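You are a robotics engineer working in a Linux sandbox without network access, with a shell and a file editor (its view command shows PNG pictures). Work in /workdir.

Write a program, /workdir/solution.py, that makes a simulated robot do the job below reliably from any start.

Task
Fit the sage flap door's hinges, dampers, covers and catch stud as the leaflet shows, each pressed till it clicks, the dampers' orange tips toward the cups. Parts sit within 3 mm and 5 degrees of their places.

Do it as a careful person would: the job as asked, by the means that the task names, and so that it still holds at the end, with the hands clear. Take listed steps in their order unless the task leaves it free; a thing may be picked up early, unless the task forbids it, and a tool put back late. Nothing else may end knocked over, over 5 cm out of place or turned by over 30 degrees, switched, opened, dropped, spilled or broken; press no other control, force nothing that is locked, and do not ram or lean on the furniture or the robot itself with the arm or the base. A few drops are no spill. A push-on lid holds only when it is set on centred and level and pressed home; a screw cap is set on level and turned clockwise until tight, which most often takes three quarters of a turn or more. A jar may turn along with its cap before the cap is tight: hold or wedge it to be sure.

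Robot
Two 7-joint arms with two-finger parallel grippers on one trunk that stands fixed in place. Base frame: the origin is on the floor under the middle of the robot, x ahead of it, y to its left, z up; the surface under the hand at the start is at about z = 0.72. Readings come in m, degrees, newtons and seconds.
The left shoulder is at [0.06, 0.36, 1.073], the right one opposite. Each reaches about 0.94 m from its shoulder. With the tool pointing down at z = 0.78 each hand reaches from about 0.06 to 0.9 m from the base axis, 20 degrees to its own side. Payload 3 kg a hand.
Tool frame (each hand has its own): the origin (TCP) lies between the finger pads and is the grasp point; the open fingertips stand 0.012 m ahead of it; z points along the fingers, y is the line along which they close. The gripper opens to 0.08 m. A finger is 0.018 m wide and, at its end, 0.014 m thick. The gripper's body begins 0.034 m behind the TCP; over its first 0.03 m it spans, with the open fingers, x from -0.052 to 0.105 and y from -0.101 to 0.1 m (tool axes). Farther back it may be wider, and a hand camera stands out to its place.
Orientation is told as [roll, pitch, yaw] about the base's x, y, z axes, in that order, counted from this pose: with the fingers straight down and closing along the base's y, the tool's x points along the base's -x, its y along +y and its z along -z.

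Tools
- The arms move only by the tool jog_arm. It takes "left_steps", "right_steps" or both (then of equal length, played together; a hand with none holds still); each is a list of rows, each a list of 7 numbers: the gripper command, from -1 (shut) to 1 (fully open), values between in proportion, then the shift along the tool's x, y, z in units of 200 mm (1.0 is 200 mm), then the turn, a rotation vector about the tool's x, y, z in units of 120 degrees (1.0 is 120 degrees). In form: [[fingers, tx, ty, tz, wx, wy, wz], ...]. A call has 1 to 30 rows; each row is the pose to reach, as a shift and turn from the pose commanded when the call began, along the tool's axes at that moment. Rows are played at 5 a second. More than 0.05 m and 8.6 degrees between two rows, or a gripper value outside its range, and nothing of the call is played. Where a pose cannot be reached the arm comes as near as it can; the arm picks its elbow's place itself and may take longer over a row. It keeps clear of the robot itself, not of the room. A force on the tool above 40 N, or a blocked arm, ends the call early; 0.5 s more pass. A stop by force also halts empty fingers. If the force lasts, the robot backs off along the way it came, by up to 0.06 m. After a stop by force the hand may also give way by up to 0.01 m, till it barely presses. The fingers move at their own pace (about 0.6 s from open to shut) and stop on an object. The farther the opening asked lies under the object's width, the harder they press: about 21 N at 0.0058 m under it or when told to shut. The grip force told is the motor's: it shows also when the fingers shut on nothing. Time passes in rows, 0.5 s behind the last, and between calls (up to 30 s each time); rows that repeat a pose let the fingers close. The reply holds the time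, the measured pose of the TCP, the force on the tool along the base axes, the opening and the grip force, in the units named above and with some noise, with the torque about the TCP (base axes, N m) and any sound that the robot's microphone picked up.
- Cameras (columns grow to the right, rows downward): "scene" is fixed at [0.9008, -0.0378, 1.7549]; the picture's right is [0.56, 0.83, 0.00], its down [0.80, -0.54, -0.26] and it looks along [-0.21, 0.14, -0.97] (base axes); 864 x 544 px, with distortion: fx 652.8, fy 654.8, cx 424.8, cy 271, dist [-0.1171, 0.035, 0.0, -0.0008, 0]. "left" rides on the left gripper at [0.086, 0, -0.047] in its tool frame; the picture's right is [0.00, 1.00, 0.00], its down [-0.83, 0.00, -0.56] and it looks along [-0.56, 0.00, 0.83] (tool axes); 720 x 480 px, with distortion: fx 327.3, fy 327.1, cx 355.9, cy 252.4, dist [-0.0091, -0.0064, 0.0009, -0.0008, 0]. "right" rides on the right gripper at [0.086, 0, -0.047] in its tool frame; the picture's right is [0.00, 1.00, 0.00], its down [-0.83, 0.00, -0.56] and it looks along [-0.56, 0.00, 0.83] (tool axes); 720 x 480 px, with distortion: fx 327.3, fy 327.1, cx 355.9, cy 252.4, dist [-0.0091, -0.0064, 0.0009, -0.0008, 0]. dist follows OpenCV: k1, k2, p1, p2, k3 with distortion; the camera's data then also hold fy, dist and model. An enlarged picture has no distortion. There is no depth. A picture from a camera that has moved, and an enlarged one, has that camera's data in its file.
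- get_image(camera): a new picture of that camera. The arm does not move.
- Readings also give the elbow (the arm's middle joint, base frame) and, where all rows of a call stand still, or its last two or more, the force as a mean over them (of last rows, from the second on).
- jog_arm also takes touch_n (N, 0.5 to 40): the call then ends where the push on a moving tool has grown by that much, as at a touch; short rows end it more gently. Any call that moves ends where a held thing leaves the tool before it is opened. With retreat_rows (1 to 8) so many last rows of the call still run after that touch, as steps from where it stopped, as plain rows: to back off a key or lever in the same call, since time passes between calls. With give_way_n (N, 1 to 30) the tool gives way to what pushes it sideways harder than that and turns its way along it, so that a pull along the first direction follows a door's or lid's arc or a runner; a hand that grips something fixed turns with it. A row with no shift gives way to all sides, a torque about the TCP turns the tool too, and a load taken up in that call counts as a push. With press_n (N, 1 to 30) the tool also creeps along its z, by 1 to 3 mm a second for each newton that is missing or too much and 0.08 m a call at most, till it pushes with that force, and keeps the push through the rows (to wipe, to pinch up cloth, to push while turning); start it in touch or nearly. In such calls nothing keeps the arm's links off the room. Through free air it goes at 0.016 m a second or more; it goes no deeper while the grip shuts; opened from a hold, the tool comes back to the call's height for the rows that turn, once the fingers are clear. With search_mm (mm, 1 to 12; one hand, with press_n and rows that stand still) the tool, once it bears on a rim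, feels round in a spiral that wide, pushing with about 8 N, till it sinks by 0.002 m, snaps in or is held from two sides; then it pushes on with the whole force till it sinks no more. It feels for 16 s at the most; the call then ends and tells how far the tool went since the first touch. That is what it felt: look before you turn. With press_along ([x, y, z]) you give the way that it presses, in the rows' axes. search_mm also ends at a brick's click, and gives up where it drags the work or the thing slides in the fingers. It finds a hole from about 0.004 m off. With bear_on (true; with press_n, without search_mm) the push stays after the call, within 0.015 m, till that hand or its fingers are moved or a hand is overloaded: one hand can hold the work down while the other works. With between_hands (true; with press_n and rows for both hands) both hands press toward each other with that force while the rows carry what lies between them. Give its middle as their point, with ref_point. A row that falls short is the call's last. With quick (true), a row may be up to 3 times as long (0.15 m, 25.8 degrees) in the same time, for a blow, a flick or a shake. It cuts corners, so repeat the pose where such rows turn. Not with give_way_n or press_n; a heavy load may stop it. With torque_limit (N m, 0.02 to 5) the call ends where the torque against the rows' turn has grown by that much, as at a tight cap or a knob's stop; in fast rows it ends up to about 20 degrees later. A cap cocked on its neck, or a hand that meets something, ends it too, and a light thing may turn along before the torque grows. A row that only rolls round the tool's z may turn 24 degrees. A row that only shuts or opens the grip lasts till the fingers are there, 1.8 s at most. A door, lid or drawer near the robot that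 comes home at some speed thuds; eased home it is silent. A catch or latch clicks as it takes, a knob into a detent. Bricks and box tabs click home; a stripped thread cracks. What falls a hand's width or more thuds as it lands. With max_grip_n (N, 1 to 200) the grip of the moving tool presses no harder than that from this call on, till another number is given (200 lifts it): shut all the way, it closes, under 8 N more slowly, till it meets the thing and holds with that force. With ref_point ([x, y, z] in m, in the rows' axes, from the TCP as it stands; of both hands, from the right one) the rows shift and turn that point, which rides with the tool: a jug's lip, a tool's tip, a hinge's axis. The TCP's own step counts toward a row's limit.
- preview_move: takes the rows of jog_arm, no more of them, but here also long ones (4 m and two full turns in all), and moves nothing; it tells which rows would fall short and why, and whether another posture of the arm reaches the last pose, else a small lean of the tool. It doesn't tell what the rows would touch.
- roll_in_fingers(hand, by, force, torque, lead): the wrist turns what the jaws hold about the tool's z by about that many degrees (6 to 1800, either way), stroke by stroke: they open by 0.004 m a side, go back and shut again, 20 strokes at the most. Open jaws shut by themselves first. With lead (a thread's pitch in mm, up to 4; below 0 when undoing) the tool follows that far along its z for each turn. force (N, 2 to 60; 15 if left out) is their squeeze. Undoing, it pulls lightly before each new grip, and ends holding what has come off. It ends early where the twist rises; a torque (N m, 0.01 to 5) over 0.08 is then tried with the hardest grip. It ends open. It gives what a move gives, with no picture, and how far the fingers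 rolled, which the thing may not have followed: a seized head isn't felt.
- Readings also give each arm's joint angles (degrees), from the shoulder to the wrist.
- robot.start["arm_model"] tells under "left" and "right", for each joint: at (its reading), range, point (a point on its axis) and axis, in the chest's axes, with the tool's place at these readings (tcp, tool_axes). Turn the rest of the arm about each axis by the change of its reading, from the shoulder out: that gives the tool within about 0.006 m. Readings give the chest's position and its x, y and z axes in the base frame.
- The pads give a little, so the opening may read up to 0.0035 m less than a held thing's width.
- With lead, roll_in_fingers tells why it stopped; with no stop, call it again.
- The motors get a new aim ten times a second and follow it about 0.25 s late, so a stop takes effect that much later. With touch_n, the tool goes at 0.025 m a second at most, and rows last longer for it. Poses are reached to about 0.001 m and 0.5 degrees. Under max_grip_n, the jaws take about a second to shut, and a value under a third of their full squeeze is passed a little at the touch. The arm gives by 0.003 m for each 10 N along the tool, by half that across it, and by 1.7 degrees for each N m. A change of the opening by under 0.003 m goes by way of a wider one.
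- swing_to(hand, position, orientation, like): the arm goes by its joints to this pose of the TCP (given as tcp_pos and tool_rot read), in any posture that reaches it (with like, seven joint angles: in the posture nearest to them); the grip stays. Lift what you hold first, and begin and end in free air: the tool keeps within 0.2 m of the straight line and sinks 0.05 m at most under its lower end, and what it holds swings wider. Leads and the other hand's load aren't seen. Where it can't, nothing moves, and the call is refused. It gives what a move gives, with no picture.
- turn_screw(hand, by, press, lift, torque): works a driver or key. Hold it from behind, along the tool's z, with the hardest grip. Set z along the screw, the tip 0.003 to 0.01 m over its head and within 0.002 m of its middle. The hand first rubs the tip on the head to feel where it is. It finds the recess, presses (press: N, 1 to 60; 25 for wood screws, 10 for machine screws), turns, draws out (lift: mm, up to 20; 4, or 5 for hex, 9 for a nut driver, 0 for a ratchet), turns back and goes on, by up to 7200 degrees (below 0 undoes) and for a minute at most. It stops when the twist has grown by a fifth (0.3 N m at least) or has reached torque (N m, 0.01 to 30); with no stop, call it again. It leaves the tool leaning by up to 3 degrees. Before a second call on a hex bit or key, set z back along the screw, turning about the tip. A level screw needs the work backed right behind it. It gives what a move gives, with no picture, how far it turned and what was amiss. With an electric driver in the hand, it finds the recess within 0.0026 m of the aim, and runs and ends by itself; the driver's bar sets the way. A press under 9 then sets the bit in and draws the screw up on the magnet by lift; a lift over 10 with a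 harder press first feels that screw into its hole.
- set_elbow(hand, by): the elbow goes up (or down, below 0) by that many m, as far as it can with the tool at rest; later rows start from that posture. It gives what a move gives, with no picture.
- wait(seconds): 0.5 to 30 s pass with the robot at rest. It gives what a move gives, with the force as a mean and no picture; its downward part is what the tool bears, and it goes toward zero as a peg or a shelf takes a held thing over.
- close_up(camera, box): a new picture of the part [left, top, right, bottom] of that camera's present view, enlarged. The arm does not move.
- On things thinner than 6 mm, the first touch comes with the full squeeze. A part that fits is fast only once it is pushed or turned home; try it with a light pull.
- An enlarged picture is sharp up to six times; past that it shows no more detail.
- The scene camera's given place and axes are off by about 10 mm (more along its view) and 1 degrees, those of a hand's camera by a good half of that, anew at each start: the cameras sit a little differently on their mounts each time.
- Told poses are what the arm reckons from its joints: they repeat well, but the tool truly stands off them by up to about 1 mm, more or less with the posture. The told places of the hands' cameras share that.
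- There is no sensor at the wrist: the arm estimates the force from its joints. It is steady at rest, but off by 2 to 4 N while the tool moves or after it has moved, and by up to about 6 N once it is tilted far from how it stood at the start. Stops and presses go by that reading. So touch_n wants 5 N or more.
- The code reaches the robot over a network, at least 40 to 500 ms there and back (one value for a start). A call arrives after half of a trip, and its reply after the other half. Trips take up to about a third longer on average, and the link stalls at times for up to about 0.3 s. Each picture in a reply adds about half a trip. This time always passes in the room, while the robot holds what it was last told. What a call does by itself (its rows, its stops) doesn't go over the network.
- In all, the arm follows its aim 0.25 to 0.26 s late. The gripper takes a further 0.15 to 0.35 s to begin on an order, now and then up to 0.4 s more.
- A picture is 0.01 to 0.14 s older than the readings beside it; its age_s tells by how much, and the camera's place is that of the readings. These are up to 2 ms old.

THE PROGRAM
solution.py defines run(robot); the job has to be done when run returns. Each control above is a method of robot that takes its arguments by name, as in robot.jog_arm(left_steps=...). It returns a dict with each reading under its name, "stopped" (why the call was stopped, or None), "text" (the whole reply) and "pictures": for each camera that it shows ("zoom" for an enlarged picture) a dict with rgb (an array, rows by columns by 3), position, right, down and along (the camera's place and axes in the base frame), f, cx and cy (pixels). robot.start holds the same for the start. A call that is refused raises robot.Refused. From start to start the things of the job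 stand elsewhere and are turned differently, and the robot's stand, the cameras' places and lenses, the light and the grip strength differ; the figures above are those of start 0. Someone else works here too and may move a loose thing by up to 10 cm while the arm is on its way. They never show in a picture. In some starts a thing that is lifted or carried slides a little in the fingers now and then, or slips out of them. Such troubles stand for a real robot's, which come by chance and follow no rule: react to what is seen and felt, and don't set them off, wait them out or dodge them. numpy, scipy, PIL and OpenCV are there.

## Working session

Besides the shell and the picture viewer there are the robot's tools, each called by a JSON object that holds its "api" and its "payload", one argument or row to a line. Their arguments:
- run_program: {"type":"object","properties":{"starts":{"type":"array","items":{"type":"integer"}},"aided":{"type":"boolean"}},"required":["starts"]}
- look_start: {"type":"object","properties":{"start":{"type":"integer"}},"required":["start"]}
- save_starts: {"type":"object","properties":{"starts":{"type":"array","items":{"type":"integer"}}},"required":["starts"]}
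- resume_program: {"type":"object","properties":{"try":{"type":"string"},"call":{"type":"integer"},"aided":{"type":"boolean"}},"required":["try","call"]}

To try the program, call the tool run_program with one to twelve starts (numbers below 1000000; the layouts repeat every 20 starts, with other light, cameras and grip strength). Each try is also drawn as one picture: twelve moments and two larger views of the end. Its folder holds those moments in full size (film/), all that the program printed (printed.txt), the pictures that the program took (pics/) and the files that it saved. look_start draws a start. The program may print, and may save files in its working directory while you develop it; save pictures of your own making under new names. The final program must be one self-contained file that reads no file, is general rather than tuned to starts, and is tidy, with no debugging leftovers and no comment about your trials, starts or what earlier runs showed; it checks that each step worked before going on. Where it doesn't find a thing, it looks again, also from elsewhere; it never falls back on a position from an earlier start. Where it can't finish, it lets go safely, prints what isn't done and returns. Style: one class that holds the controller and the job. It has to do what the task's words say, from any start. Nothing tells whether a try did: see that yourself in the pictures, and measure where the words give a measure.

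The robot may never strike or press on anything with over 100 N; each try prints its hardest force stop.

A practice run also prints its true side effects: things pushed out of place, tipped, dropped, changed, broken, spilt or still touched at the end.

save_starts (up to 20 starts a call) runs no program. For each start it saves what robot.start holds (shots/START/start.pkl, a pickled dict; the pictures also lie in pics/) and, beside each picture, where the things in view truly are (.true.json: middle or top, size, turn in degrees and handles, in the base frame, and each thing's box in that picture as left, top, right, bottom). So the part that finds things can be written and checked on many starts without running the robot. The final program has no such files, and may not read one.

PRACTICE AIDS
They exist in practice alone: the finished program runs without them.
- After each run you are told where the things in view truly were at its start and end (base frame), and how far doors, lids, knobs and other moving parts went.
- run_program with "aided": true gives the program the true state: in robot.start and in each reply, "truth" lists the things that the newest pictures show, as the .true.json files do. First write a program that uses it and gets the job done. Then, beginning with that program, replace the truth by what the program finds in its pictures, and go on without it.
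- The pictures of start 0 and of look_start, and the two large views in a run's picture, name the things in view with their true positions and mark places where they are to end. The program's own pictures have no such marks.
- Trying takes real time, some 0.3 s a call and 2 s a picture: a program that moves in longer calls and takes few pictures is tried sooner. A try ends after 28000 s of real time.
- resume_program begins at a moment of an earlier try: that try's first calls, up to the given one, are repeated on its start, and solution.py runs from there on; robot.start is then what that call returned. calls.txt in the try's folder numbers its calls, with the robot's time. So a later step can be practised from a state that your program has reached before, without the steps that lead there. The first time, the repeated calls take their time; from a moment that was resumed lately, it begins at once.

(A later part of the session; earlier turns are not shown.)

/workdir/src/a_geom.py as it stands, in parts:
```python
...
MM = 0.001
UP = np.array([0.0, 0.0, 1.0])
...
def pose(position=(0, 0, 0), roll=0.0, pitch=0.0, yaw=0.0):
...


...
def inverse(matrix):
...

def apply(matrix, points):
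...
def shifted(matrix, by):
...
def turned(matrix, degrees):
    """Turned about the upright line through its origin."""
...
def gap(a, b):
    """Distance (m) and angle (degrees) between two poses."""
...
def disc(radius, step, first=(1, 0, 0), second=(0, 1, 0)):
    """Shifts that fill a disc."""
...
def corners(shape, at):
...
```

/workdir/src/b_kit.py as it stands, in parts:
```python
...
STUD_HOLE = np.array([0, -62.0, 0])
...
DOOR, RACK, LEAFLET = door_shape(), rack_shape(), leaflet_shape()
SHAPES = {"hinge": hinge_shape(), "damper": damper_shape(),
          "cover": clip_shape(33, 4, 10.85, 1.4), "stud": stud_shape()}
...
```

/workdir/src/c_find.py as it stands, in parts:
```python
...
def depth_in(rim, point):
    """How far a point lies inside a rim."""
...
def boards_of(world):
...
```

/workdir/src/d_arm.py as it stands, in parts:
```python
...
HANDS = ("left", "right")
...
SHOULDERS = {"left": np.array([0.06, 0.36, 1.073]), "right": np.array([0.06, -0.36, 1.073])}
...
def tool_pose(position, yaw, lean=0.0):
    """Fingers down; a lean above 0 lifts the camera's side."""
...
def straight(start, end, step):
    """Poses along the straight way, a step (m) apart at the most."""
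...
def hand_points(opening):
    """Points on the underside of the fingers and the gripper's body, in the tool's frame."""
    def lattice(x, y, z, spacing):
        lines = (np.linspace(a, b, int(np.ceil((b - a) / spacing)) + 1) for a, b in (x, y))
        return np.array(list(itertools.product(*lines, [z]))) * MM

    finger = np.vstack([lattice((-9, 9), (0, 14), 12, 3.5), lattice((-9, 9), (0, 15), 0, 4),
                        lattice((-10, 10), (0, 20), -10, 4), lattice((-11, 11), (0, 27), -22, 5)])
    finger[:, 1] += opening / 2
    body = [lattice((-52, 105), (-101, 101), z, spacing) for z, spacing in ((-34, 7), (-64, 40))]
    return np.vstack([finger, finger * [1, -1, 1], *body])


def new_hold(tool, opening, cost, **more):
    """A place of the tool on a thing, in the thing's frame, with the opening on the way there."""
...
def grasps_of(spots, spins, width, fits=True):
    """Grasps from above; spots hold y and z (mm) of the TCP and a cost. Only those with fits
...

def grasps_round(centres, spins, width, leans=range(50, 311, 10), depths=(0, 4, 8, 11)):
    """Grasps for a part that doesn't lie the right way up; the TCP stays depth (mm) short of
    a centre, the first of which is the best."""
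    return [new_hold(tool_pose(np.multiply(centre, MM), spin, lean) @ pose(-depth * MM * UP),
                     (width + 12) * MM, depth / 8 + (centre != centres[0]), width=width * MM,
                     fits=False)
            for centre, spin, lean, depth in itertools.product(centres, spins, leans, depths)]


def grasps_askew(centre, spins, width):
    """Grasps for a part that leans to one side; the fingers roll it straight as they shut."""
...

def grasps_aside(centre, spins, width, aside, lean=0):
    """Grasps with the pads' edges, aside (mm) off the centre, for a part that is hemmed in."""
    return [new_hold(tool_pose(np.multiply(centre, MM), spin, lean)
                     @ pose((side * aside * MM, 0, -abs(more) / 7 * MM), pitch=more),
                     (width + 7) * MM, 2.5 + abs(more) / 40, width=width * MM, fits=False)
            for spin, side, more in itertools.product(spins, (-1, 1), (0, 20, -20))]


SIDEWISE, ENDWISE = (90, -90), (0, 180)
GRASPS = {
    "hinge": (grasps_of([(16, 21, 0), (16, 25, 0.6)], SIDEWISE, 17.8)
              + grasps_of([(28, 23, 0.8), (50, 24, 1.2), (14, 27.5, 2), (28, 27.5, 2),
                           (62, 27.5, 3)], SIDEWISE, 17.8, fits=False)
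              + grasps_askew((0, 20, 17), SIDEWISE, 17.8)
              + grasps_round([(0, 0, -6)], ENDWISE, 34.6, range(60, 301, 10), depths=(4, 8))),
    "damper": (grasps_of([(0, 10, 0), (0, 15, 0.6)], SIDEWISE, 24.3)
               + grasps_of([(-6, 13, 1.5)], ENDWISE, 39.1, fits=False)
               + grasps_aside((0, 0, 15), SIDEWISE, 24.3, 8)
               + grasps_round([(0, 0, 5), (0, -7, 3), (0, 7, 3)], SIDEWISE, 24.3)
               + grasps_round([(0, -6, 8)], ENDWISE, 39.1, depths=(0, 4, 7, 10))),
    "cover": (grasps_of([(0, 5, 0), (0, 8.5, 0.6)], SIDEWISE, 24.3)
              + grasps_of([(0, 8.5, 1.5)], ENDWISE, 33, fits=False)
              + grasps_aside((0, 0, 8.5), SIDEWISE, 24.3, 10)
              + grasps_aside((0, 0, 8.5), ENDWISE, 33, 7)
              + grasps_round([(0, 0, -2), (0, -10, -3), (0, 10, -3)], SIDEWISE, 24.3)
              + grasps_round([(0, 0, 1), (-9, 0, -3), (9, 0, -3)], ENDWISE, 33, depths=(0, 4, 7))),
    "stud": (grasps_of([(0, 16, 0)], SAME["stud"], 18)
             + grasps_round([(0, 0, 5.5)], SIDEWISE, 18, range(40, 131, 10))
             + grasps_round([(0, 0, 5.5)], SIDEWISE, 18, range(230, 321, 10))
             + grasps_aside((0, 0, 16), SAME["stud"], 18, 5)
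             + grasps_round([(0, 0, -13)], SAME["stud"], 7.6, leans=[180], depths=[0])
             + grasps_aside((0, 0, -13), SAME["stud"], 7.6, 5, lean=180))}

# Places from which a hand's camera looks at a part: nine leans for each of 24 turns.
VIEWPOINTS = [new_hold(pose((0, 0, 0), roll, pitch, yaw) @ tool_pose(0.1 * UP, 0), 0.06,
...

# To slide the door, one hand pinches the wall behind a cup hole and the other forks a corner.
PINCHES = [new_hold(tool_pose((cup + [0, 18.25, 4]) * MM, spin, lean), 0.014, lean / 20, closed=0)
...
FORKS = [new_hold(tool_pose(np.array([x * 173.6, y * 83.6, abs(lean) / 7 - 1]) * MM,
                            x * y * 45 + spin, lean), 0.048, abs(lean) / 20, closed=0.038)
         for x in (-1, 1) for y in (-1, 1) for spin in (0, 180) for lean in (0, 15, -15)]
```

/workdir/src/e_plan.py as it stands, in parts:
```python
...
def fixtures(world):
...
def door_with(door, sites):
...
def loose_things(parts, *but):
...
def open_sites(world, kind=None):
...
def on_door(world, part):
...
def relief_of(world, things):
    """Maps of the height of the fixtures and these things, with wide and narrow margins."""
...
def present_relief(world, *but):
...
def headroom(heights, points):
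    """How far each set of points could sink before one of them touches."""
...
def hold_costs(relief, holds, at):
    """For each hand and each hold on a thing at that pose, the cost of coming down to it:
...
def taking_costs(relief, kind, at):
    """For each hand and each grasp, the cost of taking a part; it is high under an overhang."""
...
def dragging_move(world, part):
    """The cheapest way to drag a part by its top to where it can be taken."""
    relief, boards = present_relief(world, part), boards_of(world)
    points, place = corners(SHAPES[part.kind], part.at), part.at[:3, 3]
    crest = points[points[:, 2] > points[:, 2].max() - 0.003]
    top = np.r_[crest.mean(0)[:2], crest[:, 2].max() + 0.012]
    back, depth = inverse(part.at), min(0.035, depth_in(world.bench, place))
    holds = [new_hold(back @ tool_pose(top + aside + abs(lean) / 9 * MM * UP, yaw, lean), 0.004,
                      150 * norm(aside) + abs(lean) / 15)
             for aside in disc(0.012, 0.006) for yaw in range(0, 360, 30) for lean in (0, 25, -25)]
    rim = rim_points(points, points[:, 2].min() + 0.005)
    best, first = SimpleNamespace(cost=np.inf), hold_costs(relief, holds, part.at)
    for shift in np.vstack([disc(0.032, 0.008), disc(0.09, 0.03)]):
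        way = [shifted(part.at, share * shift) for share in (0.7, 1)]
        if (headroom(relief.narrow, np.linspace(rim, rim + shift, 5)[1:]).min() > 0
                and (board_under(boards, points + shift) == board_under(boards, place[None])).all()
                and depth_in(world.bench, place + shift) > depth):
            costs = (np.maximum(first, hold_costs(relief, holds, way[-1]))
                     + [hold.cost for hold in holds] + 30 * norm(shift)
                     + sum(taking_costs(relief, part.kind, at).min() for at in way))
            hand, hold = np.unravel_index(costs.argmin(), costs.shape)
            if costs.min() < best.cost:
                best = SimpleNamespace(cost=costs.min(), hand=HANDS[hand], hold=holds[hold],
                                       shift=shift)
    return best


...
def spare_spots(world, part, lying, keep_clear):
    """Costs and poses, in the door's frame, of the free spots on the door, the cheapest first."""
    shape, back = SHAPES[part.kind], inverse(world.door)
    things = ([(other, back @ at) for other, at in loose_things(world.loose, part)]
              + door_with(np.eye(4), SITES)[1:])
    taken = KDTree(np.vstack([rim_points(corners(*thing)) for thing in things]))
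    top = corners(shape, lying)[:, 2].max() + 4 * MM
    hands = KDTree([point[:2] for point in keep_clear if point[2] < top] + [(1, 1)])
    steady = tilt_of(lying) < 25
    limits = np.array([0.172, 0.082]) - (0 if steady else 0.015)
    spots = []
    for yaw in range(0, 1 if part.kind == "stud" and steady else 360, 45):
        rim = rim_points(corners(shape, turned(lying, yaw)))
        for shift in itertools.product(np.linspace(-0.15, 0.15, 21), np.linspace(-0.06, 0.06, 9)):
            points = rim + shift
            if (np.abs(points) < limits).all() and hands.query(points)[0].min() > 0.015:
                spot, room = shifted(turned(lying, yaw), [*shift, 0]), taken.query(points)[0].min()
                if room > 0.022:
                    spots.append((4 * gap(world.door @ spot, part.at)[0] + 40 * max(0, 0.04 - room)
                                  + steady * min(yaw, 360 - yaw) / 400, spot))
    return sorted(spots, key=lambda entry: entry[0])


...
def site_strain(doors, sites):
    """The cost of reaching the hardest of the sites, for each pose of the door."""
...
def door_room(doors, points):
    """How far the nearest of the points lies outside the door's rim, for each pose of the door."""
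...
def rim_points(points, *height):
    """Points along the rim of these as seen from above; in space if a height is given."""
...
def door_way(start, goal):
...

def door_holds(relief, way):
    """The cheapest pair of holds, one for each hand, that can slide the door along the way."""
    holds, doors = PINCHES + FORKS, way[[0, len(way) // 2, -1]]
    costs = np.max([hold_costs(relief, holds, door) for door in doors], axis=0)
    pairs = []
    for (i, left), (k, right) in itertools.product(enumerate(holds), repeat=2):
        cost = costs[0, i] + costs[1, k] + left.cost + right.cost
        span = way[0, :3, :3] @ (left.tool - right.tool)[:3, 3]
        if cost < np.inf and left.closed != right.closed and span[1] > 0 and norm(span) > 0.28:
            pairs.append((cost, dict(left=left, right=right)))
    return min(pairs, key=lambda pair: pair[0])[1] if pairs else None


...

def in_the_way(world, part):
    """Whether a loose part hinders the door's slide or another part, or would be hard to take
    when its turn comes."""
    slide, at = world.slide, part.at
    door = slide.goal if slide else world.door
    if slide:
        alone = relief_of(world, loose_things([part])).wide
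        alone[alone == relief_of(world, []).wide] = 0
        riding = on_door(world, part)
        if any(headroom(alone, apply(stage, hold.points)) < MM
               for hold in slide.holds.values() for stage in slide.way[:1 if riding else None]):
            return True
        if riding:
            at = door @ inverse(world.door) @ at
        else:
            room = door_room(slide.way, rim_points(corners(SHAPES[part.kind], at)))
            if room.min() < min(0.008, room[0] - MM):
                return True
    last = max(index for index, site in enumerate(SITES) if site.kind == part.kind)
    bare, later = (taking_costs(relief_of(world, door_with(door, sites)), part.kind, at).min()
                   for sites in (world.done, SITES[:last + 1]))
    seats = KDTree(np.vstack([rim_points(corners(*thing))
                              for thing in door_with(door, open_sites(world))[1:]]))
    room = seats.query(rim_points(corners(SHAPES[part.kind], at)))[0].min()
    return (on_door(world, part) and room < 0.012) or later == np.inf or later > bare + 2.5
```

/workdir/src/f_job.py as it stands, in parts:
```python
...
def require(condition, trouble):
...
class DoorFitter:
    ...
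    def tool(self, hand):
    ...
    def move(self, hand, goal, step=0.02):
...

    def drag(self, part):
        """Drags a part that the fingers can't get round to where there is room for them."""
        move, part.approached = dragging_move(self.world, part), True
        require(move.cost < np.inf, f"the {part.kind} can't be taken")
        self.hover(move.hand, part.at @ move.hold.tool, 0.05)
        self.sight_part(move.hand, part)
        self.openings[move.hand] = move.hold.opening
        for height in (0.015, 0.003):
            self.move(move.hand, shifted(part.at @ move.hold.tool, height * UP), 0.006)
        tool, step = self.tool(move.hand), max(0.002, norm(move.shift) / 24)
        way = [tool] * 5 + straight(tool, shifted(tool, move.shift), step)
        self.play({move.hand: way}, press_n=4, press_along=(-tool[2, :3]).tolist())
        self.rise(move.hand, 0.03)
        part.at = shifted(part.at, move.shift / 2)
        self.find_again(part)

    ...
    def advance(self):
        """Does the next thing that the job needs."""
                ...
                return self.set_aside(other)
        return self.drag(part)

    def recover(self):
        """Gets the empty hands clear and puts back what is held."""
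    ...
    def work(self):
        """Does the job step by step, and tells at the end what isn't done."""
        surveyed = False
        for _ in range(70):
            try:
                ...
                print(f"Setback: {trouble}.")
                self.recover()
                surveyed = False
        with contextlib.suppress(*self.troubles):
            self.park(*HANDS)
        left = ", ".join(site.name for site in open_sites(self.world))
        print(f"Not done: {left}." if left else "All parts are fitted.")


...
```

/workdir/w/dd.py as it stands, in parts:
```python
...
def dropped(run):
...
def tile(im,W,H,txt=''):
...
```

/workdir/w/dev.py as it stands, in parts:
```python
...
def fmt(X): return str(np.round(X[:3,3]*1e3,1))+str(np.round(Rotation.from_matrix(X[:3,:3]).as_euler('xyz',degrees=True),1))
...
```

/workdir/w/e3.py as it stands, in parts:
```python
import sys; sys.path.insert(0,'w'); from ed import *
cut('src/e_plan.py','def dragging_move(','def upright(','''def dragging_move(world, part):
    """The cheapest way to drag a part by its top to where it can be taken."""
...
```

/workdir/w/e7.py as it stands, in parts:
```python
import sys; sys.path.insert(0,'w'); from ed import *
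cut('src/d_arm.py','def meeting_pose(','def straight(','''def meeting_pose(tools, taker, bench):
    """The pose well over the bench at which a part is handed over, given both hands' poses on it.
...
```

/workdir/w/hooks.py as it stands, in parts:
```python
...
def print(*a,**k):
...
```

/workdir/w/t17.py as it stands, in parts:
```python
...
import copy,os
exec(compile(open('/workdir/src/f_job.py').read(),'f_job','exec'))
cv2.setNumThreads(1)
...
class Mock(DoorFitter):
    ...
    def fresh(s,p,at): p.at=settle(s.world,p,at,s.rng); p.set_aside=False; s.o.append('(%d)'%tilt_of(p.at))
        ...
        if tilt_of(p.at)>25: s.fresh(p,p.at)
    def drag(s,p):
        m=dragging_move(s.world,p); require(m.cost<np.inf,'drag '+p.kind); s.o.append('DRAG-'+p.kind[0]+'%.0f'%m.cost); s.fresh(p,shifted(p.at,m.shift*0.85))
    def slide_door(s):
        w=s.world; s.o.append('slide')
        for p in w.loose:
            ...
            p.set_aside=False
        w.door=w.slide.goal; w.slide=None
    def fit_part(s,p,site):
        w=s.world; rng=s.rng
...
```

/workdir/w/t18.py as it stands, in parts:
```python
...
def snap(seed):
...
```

```bash
cd /workdir; export OMP_NUM_THREADS=1 OPENBLAS_NUM_THREADS=1; tail -4 w/mc1.txt | cut -c1-200; python3 - <<'E'
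import sys; sys.path.insert(0,'w'); from ed import *
sub('src/d_arm.py','''    """Points on the underside of the fingers and the gripper's body, in the tool's frame."""''','''    """Points on the underside of the fingers, the body and the camera, in the tool's frame."""''',
'''    body = [lattice((-52, 105), (-101, 101), z, spacing) for z, spacing in ((-34, 7), (-64, 40))]
    return np.vstack([finger, finger * [1, -1, 1], *body])
''','''    body = [lattice((-52, 52), (-101, 101), z, spacing) for z, spacing in ((-34, 7), (-64, 35))]
    camera = lattice((52, 105), (-24, 24), -46, 7)
    return np.vstack([finger, finger * [1, -1, 1], *body, camera])
''')
cut('src/d_arm.py','def grasps_round(','def grasps_aside(','''def grasps_round(centres, spins, width, leans=range(30, 331, 10), depths=(0, 4, 8, 11), rolls=[0]):
    """Grasps for a part that doesn't lie the right way up; the TCP stays depth (mm) short of
    a centre, the first of which is the best. With a roll, the fingers set the part straight."""
    return [new_hold(tool_pose(np.multiply(centre, MM), spin, lean) @ pose(roll=roll)
                     @ pose(-depth * MM * UP), (width + 12 + abs(roll) / 12) * MM,
                     depth / 8 + (centre != centres[0]) + abs(roll) / 8 + 2 * (abs(lean - 180) > 135),
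                     width=width * MM, fits=False)
            for centre, spin, lean, depth, roll
            in itertools.product(centres, spins, leans, depths, rolls)]


''')
sub('src/d_arm.py','''              + grasps_askew((0, 20, 17), SIDEWISE, 17.8)
''','''              + grasps_round([(0, 20, 17), (0, 38, 17), (0, 60, 17)], SIDEWISE, 17.8,
                             [*range(-45, 46, 15), *range(135, 226, 30)], (5, 10), (0, 25, -25))
''')
sub('src/e_plan.py','''    for yaw in range(0, 1 if part.kind == "stud" and steady else 360, 45):''','''    for yaw in range(0, 360, 45):''')
E
cd w; time timeout 560 python3 t17.py 8 20 35 51 65 80 91 100 125 128 150 171 182 185 213 219 242 249 264 272 274 276 | cut -c1-200
```

```text
274 DROP-damper (120) FAIL drag damper [747.3  67.  737.8][ 179.8  -59.3 -149.4] bench 385 5s
276 DROP-cover (0) c FAIL drag cover [766.9  79.6 730.9][ -0.1  -0.1 110.1] bench 325 9s
288 DROP-hinge (30) FAIL drag hinge [584.  269.1 758.8][-30.7   2.3 -42.8] bench 214 2s
23 of 300 8 20 35 51 65 80 91 100 125 128 150 171 182 185 213 219 242 249 264 272 274 276 288
8 DROP-cover (11) FAIL drag cover [826.7 107.4 734. ][-11.7  -0.  -36.3] bench 159 10s
20 DROP-stud (89) aside-sL3 (179) over aside-sR1 s 41s
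35 DROP-hinge (153) h aside-hL3 (180) over aside-hR2 h 9s
51 DROP-damper (90) d FAIL drag damper [760.2  19.5 732.2][ -95.3   89.8 -154.3] bench 310 17s
65 DROP-hinge (19) aside-hR5 h 10s
80 DROP-stud (55) s 24s
91 DROP-cover (90) FAIL drag cover [ 808.5 -149.4  732.2][160.6 -89.9  86.8] bench 145 16s
100 DROP-cover (90) FAIL drag cover [ 851.6 -116.5  732.2][-164.9   89.8  136.8] bench 174 10s
125 DROP-damper (90) FAIL drag damper [ 838.3 -140.5  732.2][-129.5   89.8  159.9] bench 253 15s
128 DROP-cover (89) c FAIL drag cover [639.8 323.  739.7][-89.2  18.8 -95.6] bench 216 8s
150 DROP-damper (89) FAIL drag damper [ 769.5 -269.3  738.1][ -90.   -44.5 -134.7] bench 163 5s
171 DROP-cover (0) FAIL drag cover [ 808.9 -140.3  730.9][  0.    0.1 -81.5] bench 153 16s
182 DROP-cover (179) FAIL drag cover [ 849.  -138.4  724.1][179.9  -0.1  40. ] bench 313 9s
185 DROP-hinge (37) aside-hR6 h 9s
213 DROP-hinge (33) aside-hL8 h 4s
219 DROP-hinge (27) aside-hL14 h 5s
242 DROP-cover (0) FAIL drag cover [ 827.7 -145.6  730.9][ -0.2   0.  -65.8] bench 293 8s
249 DROP-cover (179) c DRAG-c9 (179) over aside-cL2 c 8s
264 DROP-hinge (157) aside-hL3 (180) h over aside-hR2 h 6s
272 DROP-hinge (157) h aside-hL3 (180) over aside-hR2 h 7s
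274 DROP-damper (120) FAIL drag damper [747.3  67.  737.8][ 179.8  -59.3 -149.4] bench 385 5s
276 DROP-cover (0) c FAIL drag cover [766.9  79.6 730.9][ -0.1  -0.1 110.1] bench 325 6s
12 of 22 8 51 91 100 125 128 150 171 182 242 274 276
real	2m9.454s
user	3m57.917s
sys	0m10.477s
```

```bash
cd /workdir/w; export OMP_NUM_THREADS=1 OPENBLAS_NUM_THREADS=1; cat > t19.py <<'E'
from t18 import *
for seed in map(int,sys.argv[1:]):
    world,part=snap(seed)
    relief, boards = present_relief(world, part), boards_of(world)
    points, place = corners(SHAPES[part.kind], part.at), part.at[:3, 3]
    crest = points[points[:, 2] > points[:, 2].max() - 0.003]
    top = np.r_[crest.mean(0)[:2], crest[:, 2].max() + 0.012]
    back=inverse(part.at); o=[]
    for leans,rolls in (((0,25,-25),[0]),((0,12,-12,25,-25,38,-38),[0]),((0,12,-12,25,-25,38,-38),[0,15,-15])):
        holds = [new_hold(back @ tool_pose(top + aside + abs(lean) / 9 * MM * UP+abs(roll)/5*MM*UP, yaw, lean)@pose(roll=roll), 0.004,0) for aside in disc(0.012, 0.006) for yaw in range(0, 360, 15) for lean in leans for roll in rolls]
        o.append((hold_costs(relief,holds,part.at)<np.inf).sum())
    rim = rim_points(points, points[:, 2].min() + 0.005); S=np.vstack([disc(0.032, 0.008), disc(0.09, 0.03)])
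    free=[headroom(relief.narrow, np.linspace(rim, rim + s, 5)[1:]).min() > 0 for s in S]
    tk=[taking_costs(relief,part.kind,shifted(part.at,s)).min()<np.inf for s in S]
    bare=taking_costs(relief_of(world,[]),part.kind,part.at).min()
    print(seed,part.kind,'holds',o,'free',sum(free),'takeable',sum(tk),'both',(np.array(free)&tk).sum(),'bare %.1f'%bare,'reach %.0f'%(1e3*min(norm((place-s)[:2]) for s in SHOULDERS.values())))
E
python3 t19.py 8 51 91 100 125 128 150 171 182 242 274 276
```

```text
8 cover holds [np.int64(0), np.int64(4), np.int64(11)] free 1 takeable 2 both 0 bare inf reach 807
51 damper holds [np.int64(104), np.int64(275), np.int64(904)] free 30 takeable 3 both 0 bare 0.8 reach 779
91 cover holds [np.int64(140), np.int64(296), np.int64(708)] free 26 takeable 1 both 1 bare 1.0 reach 778
100 cover holds [np.int64(2), np.int64(3), np.int64(44)] free 36 takeable 1 both 0 bare inf reach 828
125 damper holds [np.int64(114), np.int64(265), np.int64(1079)] free 30 takeable 0 both 0 bare inf reach 809
128 cover holds [np.int64(574), np.int64(1209), np.int64(3620)] free 0 takeable 4 both 0 bare 0.8 reach 581
150 damper holds [np.int64(629), np.int64(1525), np.int64(4450)] free 26 takeable 0 both 0 bare inf reach 715
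171 cover holds [np.int64(159), np.int64(283), np.int64(623)] free 42 takeable 0 both 0 bare 0.8 reach 780
182 cover holds [np.int64(2), np.int64(10), np.int64(32)] free 40 takeable 2 both 1 bare inf reach 820
242 cover holds [np.int64(6), np.int64(18), np.int64(105)] free 31 takeable 5 both 0 bare 1.0 reach 797
274 damper holds [np.int64(956), np.int64(1934), np.int64(5560)] free 0 takeable 1 both 0 bare 1.6 reach 747
276 cover holds [np.int64(121), np.int64(132), np.int64(161)] free 35 takeable 7 both 0 bare 0.6 reach 760
```

```bash
cd /workdir; for f in runs/0[12]*/log.txt runs/030*/log.txt; do grep -q DROP $f && continue; grep -B6 "slipped out" $f | grep -v "route ->" | grep -v "^ *\[" | tail -4 | cut -c1-110 | sed "s|^|${f:5:12} |" ; done | head -90
```

```text
014_start45/ 8805.6      play left 1 {} left [ 0.3 -0.4  0. ] 0.2deg z 782.1 F [3.1, 0.1, -0.7] w 0.0239 stops so far: 1, t
014_start45/ 8806.6      play left 1 {} left [ 0.7 -0.   0.6] 0.3deg z 777.2 F [2.9, 0.4, -1.8] w 0.0239 stops so far: 1, t
014_start45/ 8807.8      play left 6 {'touch_n': 6} left [-0.4  0.1 20. ] 0.3deg z 774.6 F [1.9, 0.7, -2.3] w 0.0 stops so 
014_start45/ 8807.8 ## Setback: the cover slipped out of the fingers.
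014_start47/  176.2      play right 3 {} left [ 0.7 -0.2  0. ] 0.0deg z 759.8 F [0.8, 0.4, -1.5] w 0.024
014_start47/  176.2 put_down [735.2 -80.6 751.7 | 0.0 0.0 -90.8]
014_start47/  180.0      play right 13 {} left [-10.  -29.2   0.4] 20.4deg z 776.9 F [0.2, 0.0, -1.5] w 0.0 stopped in row 
014_start47/  180.0 ## Setback: the cover slipped out of the fingers.
016_start48/  208.7      play left 9 {'touch_n': 8} left [ 0.6 -0.1  0.4] 0.1deg z 739.5 F [-0.2, 0.5, -0.3] w 0.0366
016_start48/  210.3      play left 3 {} left [-0.2  0.1  0. ] 0.5deg z 739.5 F [-0.51, -0.55, -0.21] w 0.0239
016_start48/  211.7 line_up [-115.0 91.3 23.3 | 0.0 0.0 0.0]
016_start48/  216.9 ## Setback: the damper slipped out of the fingers.
020_start110  410.4      play left 3 {} left [-0.1  0.1  0. ] 0.0deg z 765.5 F [0.01, 0.07, 1.99] w 0.0061
020_start110  411.8 hand_over
020_start110  417.6      play left 9 {} left [0.7 0.  0.6] 0.0deg z 950.6 F [-0.6, -0.4, 1.1] w 0.0 heard: thud stopped in 
020_start110  417.6 ## Setback: the stud slipped out of the fingers.
020_start111  496.6      play left 3 {} left [0.1 0.  0. ] 0.1deg z 759.0 F [-2.08, 0.49, -0.7] w 0.0177
020_start111  498.0 line_up [-115.0 68.5 0.0 | 0.0 0.0 0.0]
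020_start111  501.2      play left 8 {} left [-32.5   3.   -0.9] 3.6deg z 799.2 F [-1.2, 2.0, -0.3] w 0.0 stopped in row 8 
020_start111  501.2 ## Setback: the hinge slipped out of the fingers.
023_start121  148.0 take hinge[380.5 155.0 737.9 | 1.6 0.5 -90.0] left cost -0.3 grasp [0.0 16.0 21.0 | 0.0 0.0 90.0] open 
023_start121  154.3      play left 9 {'touch_n': 8} left [0.1 0.1 0.2] 0.1deg z 759.5 F [0.6, 0.9, 1.7] w 0.0301
023_start121  156.3      play left 3 {} left [0.  0.2 0. ] 0.1deg z 759.5 F [0.38, 1.01, 1.69] w 0.0179
023_start121  158.1 ## prep the hinge slipped out of the fingers
023_start124  309.6      play right 9 {'touch_n': 8} left [ 0.   0.6 -0. ] 0.4deg z 738.3 F [-0.8, -1.6, 0.9] w 0.0368
023_start124  311.6      play right 3 {} left [-0.1 -0.1  0. ] 0.0deg z 738.3 F [-1.94, -1.97, 0.13] w 0.0238
023_start124  315.7      play right 3 {} left [ 0.6  0.5 -0.8] 0.2deg z 800.1 F [-0.6, -2.5, 0.6] w 0.0238
023_start124  322.9 ## prep the damper slipped out of the fingers
023_start137  309.2      play left 9 {'touch_n': 8} left [0.5 0.  0.2] 0.3deg z 739.3 F [-0.3, 1.5, 1.8] w 0.0366
023_start137  311.0      play left 3 {} left [-0.1  0.1  0. ] 0.0deg z 739.3 F [-0.14, 1.68, 1.76] w 0.0238
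023_start137  314.0      play left 3 {} left [-0.1 -0.1  0.1] 0.0deg z 792.3 F [-1.7, 1.3, -0.1] w 0.0238
023_start137  317.8 ## prep the damper slipped out of the fingers
027_start181  684.9      play left 9 {'touch_n': 8} left [-0.4  0.4  0. ] 0.2deg z 735.4 F [-1.3, -1.4, -1.0] w 0.0367
027_start181  686.9      play left 3 {} left [-0.1 -0.3  0. ] 0.5deg z 735.4 F [-1.17, -1.35, -1.41] w 0.0238
027_start181  688.6 line_up [-115.0 125.2 23.3 | 0.0 0.0 0.0]
027_start181  690.4 ## Setback: the cover slipped out of the fingers.
029_start183  344.3      play left 9 {'touch_n': 8} left [-0.4 -0.4 -0. ] 0.3deg z 738.6 F [0.2, 0.1, 1.4] w 0.0367
029_start183  346.0      play left 3 {} left [ 0.1  0.1 -0.1] 0.0deg z 738.5 F [0.34, 0.42, 1.71] w 0.024
029_start183  347.5 line_up [-115.0 91.4 23.3 | 0.0 0.0 0.0]
029_start183  351.3 ## Setback: the damper slipped out of the fingers.
030_start193  298.6      play left 3 {} left [0.  0.1 0. ] 0.5deg z 758.9 F [-0.96, 0.0, 0.66] w 0.0177
030_start193  300.3 line_up [-115.0 68.5 0.0 | 0.0 0.0 0.0]
030_start193  304.1      play left 8 {} left [-2.8  0.7  0.8] 0.6deg z 797.1 F [0.5, -1.3, -0.1] w 0.0 stopped in row 8 (le
030_start193  304.1 ## Setback: the hinge slipped out of the fingers.
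030_start196  417.7 take hinge[498.8 151.8 738.3 | -0.2 -0.1 -44.7] left cost -0.0 grasp [0.0 16.0 21.0 | 0.0 0.0 -90.0] op
030_start196  422.6      play left 9 {'touch_n': 8} left [-0.6 -0.4 -0.3] 0.5deg z 759.0 F [-0.7, -0.5, -0.9] w 0.0302
030_start196  424.3      play left 3 {} left [-0.1  0.1 -0.1] 0.1deg z 758.9 F [-1.57, 1.04, -0.45] w 0.0178
030_start196  425.9 ## Setback: the hinge slipped out of the fingers.
```

```bash
cd /workdir; export OMP_NUM_THREADS=1 OPENBLAS_NUM_THREADS=1; python3 - <<'E'
import sys; sys.path.insert(0,'w'); from ed import *
cut('src/d_arm.py','def grasps_round(','def grasps_aside(','''def grasps_round(centres, spins, width, leans=range(30, 331, 10), depths=(0, 4, 8, 11), askew=0):
    """Grasps for a part that doesn't lie the right way up; the TCP stays depth (mm) short of
    a centre, the first of which is the best. Fingers that come askew set the part straight."""
    return [new_hold(tool_pose(np.multiply(centre, MM), spin, lean)
                     @ pose(roll=roll) @ pose(-depth * MM * UP), (width + 12 + askew / 12) * MM,
                     depth / 8 + (centre != centres[0]) + askew / 8 + 2 * (not 45 < lean < 315),
                     width=width * MM, fits=False)
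            for centre, spin, lean, depth, roll
            in itertools.product(centres, spins, leans, depths, {askew, -askew})]


def grasps_across(centre, width):
    """Grasps on the top and the legs of a clip that lies on its side or stands on end."""
    return [new_hold(tool_pose(np.multiply(centre, MM), spin) @ pose(roll=roll)
                     @ pose(-depth * MM * UP), (width + 9) * MM, 3, width=width * MM, fits=False)
            for spin, roll, depth in itertools.product(range(0, 360, 15), (90, -90), (7, 13))]


''')
cut('src/d_arm.py','SIDEWISE, ENDWISE = ','    "stud": (grasps_of','''SIDEWISE, ENDWISE = (90, -90), (0, 180)
ALONG_ARM, FEW_LEANS = [(0, y, 17) for y in (20, 38, 60)], range(0, 360, 20)
ARM_LEANS = [*range(-45, 46, 15), *range(135, 226, 30)]
GRASPS = {
    "hinge": (grasps_of([(16, 21, 0), (16, 25, 0.6)], SIDEWISE, 17.8)
              + grasps_of([(28, 23, 0.8), (50, 24, 1.2)], SIDEWISE, 17.8, fits=False)
              + grasps_aside((0, 20, 27), SIDEWISE, 17.8, 7)
              + grasps_round(ALONG_ARM, SIDEWISE, 17.8, ARM_LEANS, (5, 10))
              + grasps_round(ALONG_ARM, SIDEWISE, 17.8, ARM_LEANS, (5, 10), askew=25)
              + grasps_round([(0, 0, -6)], ENDWISE, 34.6, range(60, 301, 10), depths=(4, 8))),
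    "damper": (grasps_of([(0, 10, 0), (0, 15, 0.6)], SIDEWISE, 24.3)
               + grasps_of([(-6, 13, 1.5)], ENDWISE, 39.1, fits=False)
               + grasps_aside((0, 0, 15), SIDEWISE, 24.3, 8)
               + grasps_round([(0, 0, 5), (0, -7, 3), (0, 7, 3)], SIDEWISE, 24.3)
               + grasps_round([(0, -6, 8)], ENDWISE, 39.1, depths=(0, 4, 7, 10))
               + grasps_round([(0, 0, 5)], SIDEWISE, 24.3, FEW_LEANS, (5, 10), askew=20)
               + grasps_across((0, 0, 2.8), 23)),
    "cover": (grasps_of([(0, 5, 0), (0, 8.5, 0.6)], SIDEWISE, 24.3)
              + grasps_of([(0, 8.5, 1.5)], ENDWISE, 33, fits=False)
              + grasps_aside((0, 0, 8.5), SIDEWISE, 24.3, 10)
              + grasps_aside((0, 0, 8.5), ENDWISE, 33, 7)
              + grasps_round([(0, 0, -2), (0, -10, -3), (0, 10, -3)], SIDEWISE, 24.3)
              + grasps_round([(0, 0, 1), (-9, 0, -3), (9, 0, -3)], ENDWISE, 33, depths=(0, 4, 7))
              + grasps_round([(0, 0, -2)], SIDEWISE, 24.3, FEW_LEANS, (7, 12), askew=15)
              + grasps_across((0, 0, -3.4), 14.9)),
''')
sub('src/e_plan.py','for yaw in range(0, 360, 30) for lean in (0, 25, -25)]','for yaw in range(0, 360, 30)\n             for lean in (0, 12, -12, 25, -25, 38)]')
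E
cd w; python3 -c "
from dev import *
print({k:len(g) for k,g in GRASPS.items()}, len(hand_points(0.03)))"; time timeout 560 python3 t17.py 8 51 91 100 125 128 150 171 182 242 274 276 35 65 185 213 219 264 272 288 | cut -c1-200
```

```text
{'hinge': 588, 'damper': 1304, 'cover': 1626, 'stud': 436} 866
8 DROP-cover (11) FAIL drag cover [826.7 107.4 734. ][-11.7  -0.  -36.3] bench 159 12s
51 DROP-damper (90) d FAIL drag damper [760.2  19.5 732.2][ -95.3   89.8 -154.3] bench 310 23s
91 DROP-cover (90) DRAG-c13 (90) aside-cR4 (90) aside-cR3 (0) c 25s
100 DROP-cover (90) FAIL drag cover [ 851.6 -116.5  732.2][-164.9   89.8  136.8] bench 174 15s
125 DROP-damper (90) FAIL drag damper [ 838.3 -140.5  732.2][-129.5   89.8  159.9] bench 253 22s
128 DROP-cover (89) c FAIL drag cover [639.8 323.  739.7][-89.2  18.8 -95.6] bench 216 10s
150 DROP-damper (89) DRAG-d10 (90) aside-dR4 (0) d 10s
171 DROP-cover (0) FAIL drag cover [ 808.9 -140.3  730.9][  0.    0.1 -81.5] bench 153 22s
182 DROP-cover (179) FAIL drag cover [ 849.  -138.4  724.1][179.9  -0.1  40. ] bench 313 10s
242 DROP-cover (0) FAIL drag cover [ 827.7 -145.6  730.9][ -0.2   0.  -65.8] bench 293 12s
274 DROP-damper (120) FAIL drag damper [747.3  67.  737.8][ 179.8  -59.3 -149.4] bench 385 10s
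276 DROP-cover (0) c FAIL drag cover [766.9  79.6 730.9][ -0.1  -0.1 110.1] bench 325 12s
35 DROP-hinge (153) h aside-hL3 (180) over aside-hR2 h 9s
65 DROP-hinge (19) aside-hR7 h 11s
185 DROP-hinge (37) aside-hR6 h 9s
213 DROP-hinge (33) aside-hL10 h 7s
219 DROP-hinge (27) aside-hL15 h 6s
264 DROP-hinge (157) aside-hL3 (180) h over aside-hR2 h 9s
272 DROP-hinge (157) h aside-hL3 (180) over aside-hR2 h 12s
288 DROP-hinge (30) aside-hL17 h 4s
10 of 20 8 51 100 125 128 171 182 242 274 276
real	2m10.626s
user	4m7.261s
sys	0m5.169s
```

```bash
cd /workdir/w; export OMP_NUM_THREADS=1 OPENBLAS_NUM_THREADS=1; cat > t20.py <<'E'
from t18 import *
from multiprocessing import Pool
cv2.setNumThreads(1)
F2=FORKS+[new_hold(shifted(h.tool,0.006*UP),h.opening,h.cost+1,closed=h.closed) for h in FORKS]
def one(seed):
    world,part=snap(seed)
    turns = [turned(world.door, turn) for turn in range(-24, 25, 12)]
    shifts = list(itertools.product(np.arange(-0.16, 0.161, 0.02), repeat=2))
    doors = np.repeat(turns, len(shifts), axis=0)
    doors[:, :2, 3] += np.tile(shifts, (len(turns), 1))
    fixed = np.vstack([rim_points(rim) for rim in [corners(*thing) for thing in fixtures(world)+loose_things([part])] + world.clutter])
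    doors = doors[door_room(doors, fixed) > 0.008]
    costs = site_strain(pose((0.006, 0, 0)) @ doors, open_sites(world)); doors=doors[costs<1.7]
    rim = corners(DOOR, np.eye(4))[4:8]
    d=norm((doors - world.door) @ np.c_[rim, [1] * 4].T, axis=1).mean(1); first=None; n=0
    for i in np.argsort(d)[:400]:
        if taking_costs(relief_of(world,door_with(doors[i],world.done)),part.kind,part.at).min()<np.inf: first=d[i]; break
    c=hold_costs(present_relief(world),F2,world.door); ok={}
    for h in (0,1):
        for k,f in enumerate(F2):
            if c[h,k]<np.inf: ok.setdefault(HANDS[h],set()).add(tuple(np.sign(f.tool[:2,3]).astype(int).tolist()))
    return seed,len(doors),first,ok
for r in Pool(2).imap(one,map(int,sys.argv[1:])): print(*r,flush=True)
E
timeout 560 python3 t20.py 8 51 100 125 128 171 182 242 274 276
```

```text
8 213 0.04480546105476477 {'left': {(-1, 1), (-1, -1), (1, -1)}, 'right': {(-1, -1), (1, -1)}}
51 286 0.05411318458171095 {'left': {(-1, 1), (-1, -1)}, 'right': {(1, 1), (-1, -1), (1, -1)}}
100 281 0.10058288154243213 {'left': {(-1, 1), (-1, -1)}, 'right': {(-1, -1), (1, -1)}}
125 460 0.06727904335271201 {'left': {(-1, 1), (-1, -1)}, 'right': {(1, 1), (-1, -1), (1, -1)}}
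128 220 0.020000000000000073 {'left': {(-1, -1), (1, -1)}, 'right': {(-1, -1), (1, -1)}}
171 283 0.04472135954999591 {'left': {(-1, 1), (-1, -1)}, 'right': {(1, 1), (-1, -1), (1, -1)}}
182 314 None {'left': {(-1, 1), (-1, -1)}, 'right': {(1, 1), (-1, -1), (1, -1)}}
242 282 0.05553769065262812 {'left': {(-1, 1), (-1, -1)}, 'right': {(-1, -1), (1, -1)}}
274 281 0.040000000000000036 {'left': {(-1, 1), (-1, -1), (1, -1)}, 'right': {(-1, 1), (1, 1), (-1, -1), (1, -1)}}
276 310 0.02000000000000013 {'left': {(-1, 1), (-1, -1)}, 'right': {(1, 1), (-1, -1), (1, -1)}}
```

```bash
cd /workdir; export OMP_NUM_THREADS=1 OPENBLAS_NUM_THREADS=1; python3 - <<'E'
import sys; sys.path.insert(0,'w'); from ed import *
cut('src/d_arm.py','def grasps_across(','def grasps_aside(','')
sub('src/d_arm.py','''               + grasps_round([(0, -6, 8)], ENDWISE, 39.1, depths=(0, 4, 7, 10))
               + grasps_round([(0, 0, 5)], SIDEWISE, 24.3, FEW_LEANS, (5, 10), askew=20)
               + grasps_across((0, 0, 2.8), 23)),''','''               + grasps_round([(0, -6, 8)], ENDWISE, 39.1, depths=(0, 4, 7, 10))),''',
'''ENDWISE, 33, depths=(0, 4, 7))
              + grasps_round([(0, 0, -2)], SIDEWISE, 24.3, FEW_LEANS, (7, 12), askew=15)
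              + grasps_across((0, 0, -3.4), 14.9)),''','''ENDWISE, 33, depths=(0, 4, 7))),''',
'''ALONG_ARM, FEW_LEANS = [(0, y, 17) for y in (20, 38, 60)], range(0, 360, 20)''','''ALONG_ARM = [(0, y, 17) for y in (20, 38, 60)]''')
cut('src/d_arm.py','# To slide the door,',None,'''# To slide the door, one hand forks a corner; the other pinches the wall behind a cup hole or forks
# the opposite corner.
PINCHES = [new_hold(tool_pose((cup + [0, 18.25, 4]) * MM, spin, lean), 0.014, lean / 20, closed=0)
           for cup in CUPS for spin in (0, 180) for lean in (0, 10)]
FORKS = [new_hold(tool_pose(np.array([x * 173.6, y * 83.6, z + abs(lean) / 7]) * MM,
                            x * y * 45 + spin, lean), 0.048, 2 + z / 6 + abs(lean) / 20, closed=0.038)
         for x, y, z, spin, lean
         in itertools.product((-1, 1), (-1, 1), (-1, 5), (0, 180), (0, 15, -15))]
''')
cut('src/e_plan.py','def door_holds(','def in_the_way(','''def door_holds(world, way, things):
    """The cheapest pair of holds, one for each hand, that can slide the door along the way, past
    these things."""
    holds, pairs = PINCHES + FORKS, []
    costs = np.max([hold_costs(relief_of(world, door_with(door, world.done)[1:] + things), holds, door)
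                    for door in way[[0, len(way) // 2, -1]]], axis=0)
    for (i, left), (k, right) in itertools.product(enumerate(holds), repeat=2):
        cost = costs[0, i] + costs[1, k] + left.cost + right.cost
        span = way[0, :3, :3] @ (left.tool - right.tool)[:3, 3]
        if (cost < np.inf and span[1] > 0
                and norm(span) > (0.38 if left.closed == right.closed else 0.28)):
            pairs.append((cost, dict(left=left, right=right)))
    return min(pairs, key=lambda pair: pair[0])[1] if pairs else None


def door_move(world, *hemmed):
    """The cheapest slide of the door that brings all open sites within reach and makes room for
    taking these parts, or None."""
    turns = [turned(world.door, turn) for turn in range(-28, 29, 4)]
    shifts = list(itertools.product(np.arange(-0.16, 0.161, 0.008), repeat=2))
    doors, things = np.repeat(turns, len(shifts), axis=0), loose_things(hemmed)
    doors[:, :2, 3] += np.tile(shifts, (len(turns), 1))
    fixed = np.vstack([rim_points(rim) for rim in
                       [corners(*thing) for thing in fixtures(world) + things] + world.clutter])
    margin = min(0.008, door_room(world.door, fixed) - MM)
    doors = doors[door_room(doors, fixed) > 0.008]
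    costs = site_strain(pose((0.006, 0, 0)) @ doors, open_sites(world))
    doors, costs = doors[costs < 1.7], costs[costs < 1.7]
    rim = corners(DOOR, np.eye(4))[4:8]
    costs += 10 * norm((doors - world.door) @ np.c_[rim, [1] * 4].T, axis=1).mean(1)
    for part in world.loose:
        if not on_door(world, part):
            close = door_room(doors, corners(SHAPES[part.kind], part.at)[:, :2]) < 0.025
            costs += close * (0.4 if part.kind in ("damper", "cover") else 0.8)

    def frees(part, door):
        relief = relief_of(world, door_with(door, world.done))
        return taking_costs(relief, part.kind, part.at).min() < np.inf

    for goal in doors[np.argsort(costs)[::11 if hemmed else 1][:600]]:
        borne = [depth_in(world.bench, point)
                 for point in apply(goal, [(0, 0, 0), STUD_HOLE * MM, *np.multiply(CUPS, MM)])]
        way = door_way(world.door, goal)
        if (borne[0] > 0.07 and min(borne) > 0.025 and door_room(way, fixed).min() > margin
                and all(frees(part, door) for part in hemmed for door in way[-2:])):
            holds = door_holds(world, way, things)
            if holds:
                return SimpleNamespace(goal=goal, way=way, holds=holds)
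    return None


''')
sub('src/f_job.py','''    def drag(self, part):
        """Drags a part that the fingers can't get round to where there is room for them."""
        move, part.approached = dragging_move(self.world, part), True
        require(move.cost < np.inf, f"the {part.kind} can't be taken")
''','''    def drag(self, part, move):
        """Drags a part that the fingers can't get round to where there is room for them."""
        part.approached = True
''','''        return self.drag(part)
''','''        move = dragging_move(world, part)
        if move.cost < np.inf:
            return self.drag(part, move)
        world.slide = None if on_door(world, part) else door_move(world, part)
        return require(world.slide, f"the {kind} can't be taken")
''','''        surveyed = False
        for _ in range(70):''','''        surveyed, setbacks = False, []
        for _ in range(70):''','''                self.recover()
                surveyed = False
''','''                self.recover()
                surveyed = False
                setbacks.append((len(self.world.done), str(trouble)))
                if setbacks.count(setbacks[-1]) > 6:
                    break
''')
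sub('w/t17.py','''    def drag(s,p):
        m=dragging_move(s.world,p); require(m.cost<np.inf,'drag '+p.kind); s.o''','''    def drag(s,p,m):
        s.o''',"w=s.world; s.o.append('slide')","w=s.world; s.o.append('slide%.0f%s'%(1e3*gap(w.door,w.slide.goal)[0],'FF' if all(h.closed for h in w.slide.holds.values()) else ''))",
"        w.door=w.slide.goal; w.slide=None","        w.door=w.slide.goal; w.slide=None\n        if s.dropped: s.fresh(s.dropped,s.dropped.at)")
sub('w/t11.py','''    def drag(s,p):
        m=dragging_move(s.world,p); require(m.cost<np.inf,'drag '+p.kind); s.o''','''    def drag(s,p,m):
        s.o''',"w=s.world; s.o.append('slide')","w=s.world; s.o.append('slide%.0f%s'%(1e3*gap(w.door,w.slide.goal)[0],'FF' if all(h.closed for h in w.slide.holds.values()) else ''))")
E
cd w; time timeout 570 python3 t17.py 8 51 91 100 125 128 150 171 182 242 274 276  | cut -c1-200
```

```text
8 DROP-cover (11) FAIL the cover can't be taken [826.7 107.4 734. ][-11.7  -0.  -36.3] bench 159 18s
51 DROP-damper (90) d slide74FF (90) aside-dL4 (90) aside-dR3 (0) d 26s
91 DROP-cover (90) slide40FF (90) aside-cR3 (90) aside-cR3 (0) c 21s
100 DROP-cover (90) FAIL the cover can't be taken [ 851.6 -116.5  732.2][-164.9   89.8  136.8] bench 174 19s
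125 DROP-damper (90) FAIL the damper can't be taken [ 838.3 -140.5  732.2][-129.5   89.8  159.9] bench 253 30s
128 DROP-cover (89) c FAIL the cover can't be taken [639.8 323.  739.7][-89.2  18.8 -95.6] bench 216 43s
150 DROP-damper (89) FAIL the damper can't be taken [ 769.5 -269.3  738.1][ -90.   -44.5 -134.7] bench 163 9s
171 DROP-cover (0) slide40FF (0) aside-cR4 c 22s
182 DROP-cover (179) FAIL the cover can't be taken [ 849.  -138.4  724.1][179.9  -0.1  40. ] bench 313 21s
242 DROP-cover (0) aside-sR1 slide61FF (0) c 29s
274 DROP-damper (120) aside-cL2 slide41FF (120) aside-dL4 (90) aside-dL3 (0) d 17s
276 DROP-cover (0) c slide24FF (0) c 13s
6 of 12 8 100 125 128 150 182
real	2m22.038s
user	4m26.404s
sys	0m4.909s
```

```bash
cd /workdir/w; export OMP_NUM_THREADS=1 OPENBLAS_NUM_THREADS=1; cat > t21.py <<'E'
from t18 import *
import dev
from multiprocessing import Pool
cv2.setNumThreads(1)
def one(seed):
    world,part=snap(seed); n=[0,0,0]; tc=dev.taking_costs; dh=dev.door_holds; o=[]
    def a(*k): r=tc(*k); n[0]+=1; n[1]+=r.min()<np.inf; return r
    def b(w,way,things):
        n[2]+=1
        if n[2] in (1,5):
            for door in way[[0,-1]]:
                c=hold_costs(relief_of(world, door_with(door, world.done)[1:] + things), FORKS, door)
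                o.append(fmt(door)+str([{tuple(np.sign(f.tool[:2,3]).astype(int).tolist()) for f,x in zip(FORKS,c[h]) if x<np.inf} for h in (0,1)]))
        return dh(w,way,things)
    dev.taking_costs=a; dev.door_holds=b
    r=door_move(world,part); dev.taking_costs=tc; dev.door_holds=dh
    return seed,n,bool(r),on_door(world,part),'\n  '+'\n  '.join(o)
for r in Pool(2).imap(one,map(int,sys.argv[1:])): print(*r,flush=True)
E
timeout 560 python3 t21.py 8 100 125 128 150 182
```

```text
8 [291, np.int64(0), 0] False False 
  
100 [310, np.int64(0), 0] False False 
  
125 [388, np.int64(0), 0] False False 
  
128 [516, np.int64(434), 217] False False 
  [646.  141.  740.8][  0.   0. -48.][{(1, -1), (-1, -1)}, {(1, -1), (-1, -1)}]
  [590.  125.  740.8][  0.   0. -44.][{(1, 1), (1, -1)}, {(1, -1)}]
  [646.  141.  740.8][  0.   0. -48.][{(1, -1), (-1, -1)}, {(1, -1), (-1, -1)}]
  [590.  109.  740.8][  0.   0. -32.][{(1, -1), (1, 1), (-1, -1)}, {(1, -1), (-1, -1)}]
150 [67, np.int64(0), 0] False False 
  
182 [407, np.int64(0), 0] False False 
  
```

```bash
cd /workdir; export OMP_NUM_THREADS=1 OPENBLAS_NUM_THREADS=1; python3 - <<'E'
import sys; sys.path.insert(0,'w'); from ed import *
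sub('src/d_arm.py','''               + grasps_round([(0, -6, 8)], ENDWISE, 39.1, depths=(0, 4, 7, 10))),''','''               + grasps_round([(0, -6, 8)], ENDWISE, 39.1, depths=(0, 4, 7, 10))
               + grasps_round([(0, -6, 8)], ENDWISE, 39.1, range(0, 360, 30), (7, 12), askew=12)
               + grasps_round([(0, 0, 5)], SIDEWISE, 24.3, range(0, 360, 30), (5, 10), askew=15)),''',
'''ENDWISE, 33, depths=(0, 4, 7))),''','''ENDWISE, 33, depths=(0, 4, 7))
              + grasps_round([(0, 0, -3)], ENDWISE, 33, range(0, 360, 30), (6, 11), askew=12)
              + grasps_round([(0, 0, -3)], SIDEWISE, 24.3, range(0, 360, 30), (6, 11), askew=15)),''',
'askew / 8 + 2 *','3 * (askew > 0) + 2 *')
E
cd w; time timeout 570 python3 t17.py 8 51 91 100 125 128 150 171 182 242 274 276  | cut -c1-200
```

```text
8 DROP-cover (11) FAIL the cover can't be taken [826.7 107.4 734. ][-11.7  -0.  -36.3] bench 159 18s
51 DROP-damper (90) d slide74FF (90) aside-dL4 (90) aside-dR3 (0) d 23s
91 DROP-cover (90) DRAG-c16 (90) aside-cR8 (90) aside-cR3 (0) c 18s
100 DROP-cover (90) FAIL the cover can't be taken [ 851.6 -116.5  732.2][-164.9   89.8  136.8] bench 174 17s
125 DROP-damper (89) aside-cR2 slide56FF (90) aside-dR3 (90) aside-dR3 (0) d 20s
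128 DROP-cover (89) c FAIL the cover can't be taken [639.8 323.  739.7][-89.2  18.8 -95.6] bench 216 34s
150 DROP-damper (89) FAIL the damper can't be taken [ 769.5 -269.3  738.1][ -90.   -44.5 -134.7] bench 163 6s
171 DROP-cover (0) slide40FF (0) aside-cR4 c 20s
182 DROP-cover (179) FAIL the cover can't be taken [ 849.  -138.4  724.1][179.9  -0.1  40. ] bench 313 21s
242 DROP-cover (0) aside-sR1 slide61FF (0) c 29s
274 DROP-damper (120) aside-cL2 slide41FF (120) aside-dL4 (90) aside-dL3 (0) d 18s
276 DROP-cover (0) c slide24FF (0) c 12s
5 of 12 8 100 128 150 182
real	2m5.617s
user	3m52.592s
sys	0m4.907s
```

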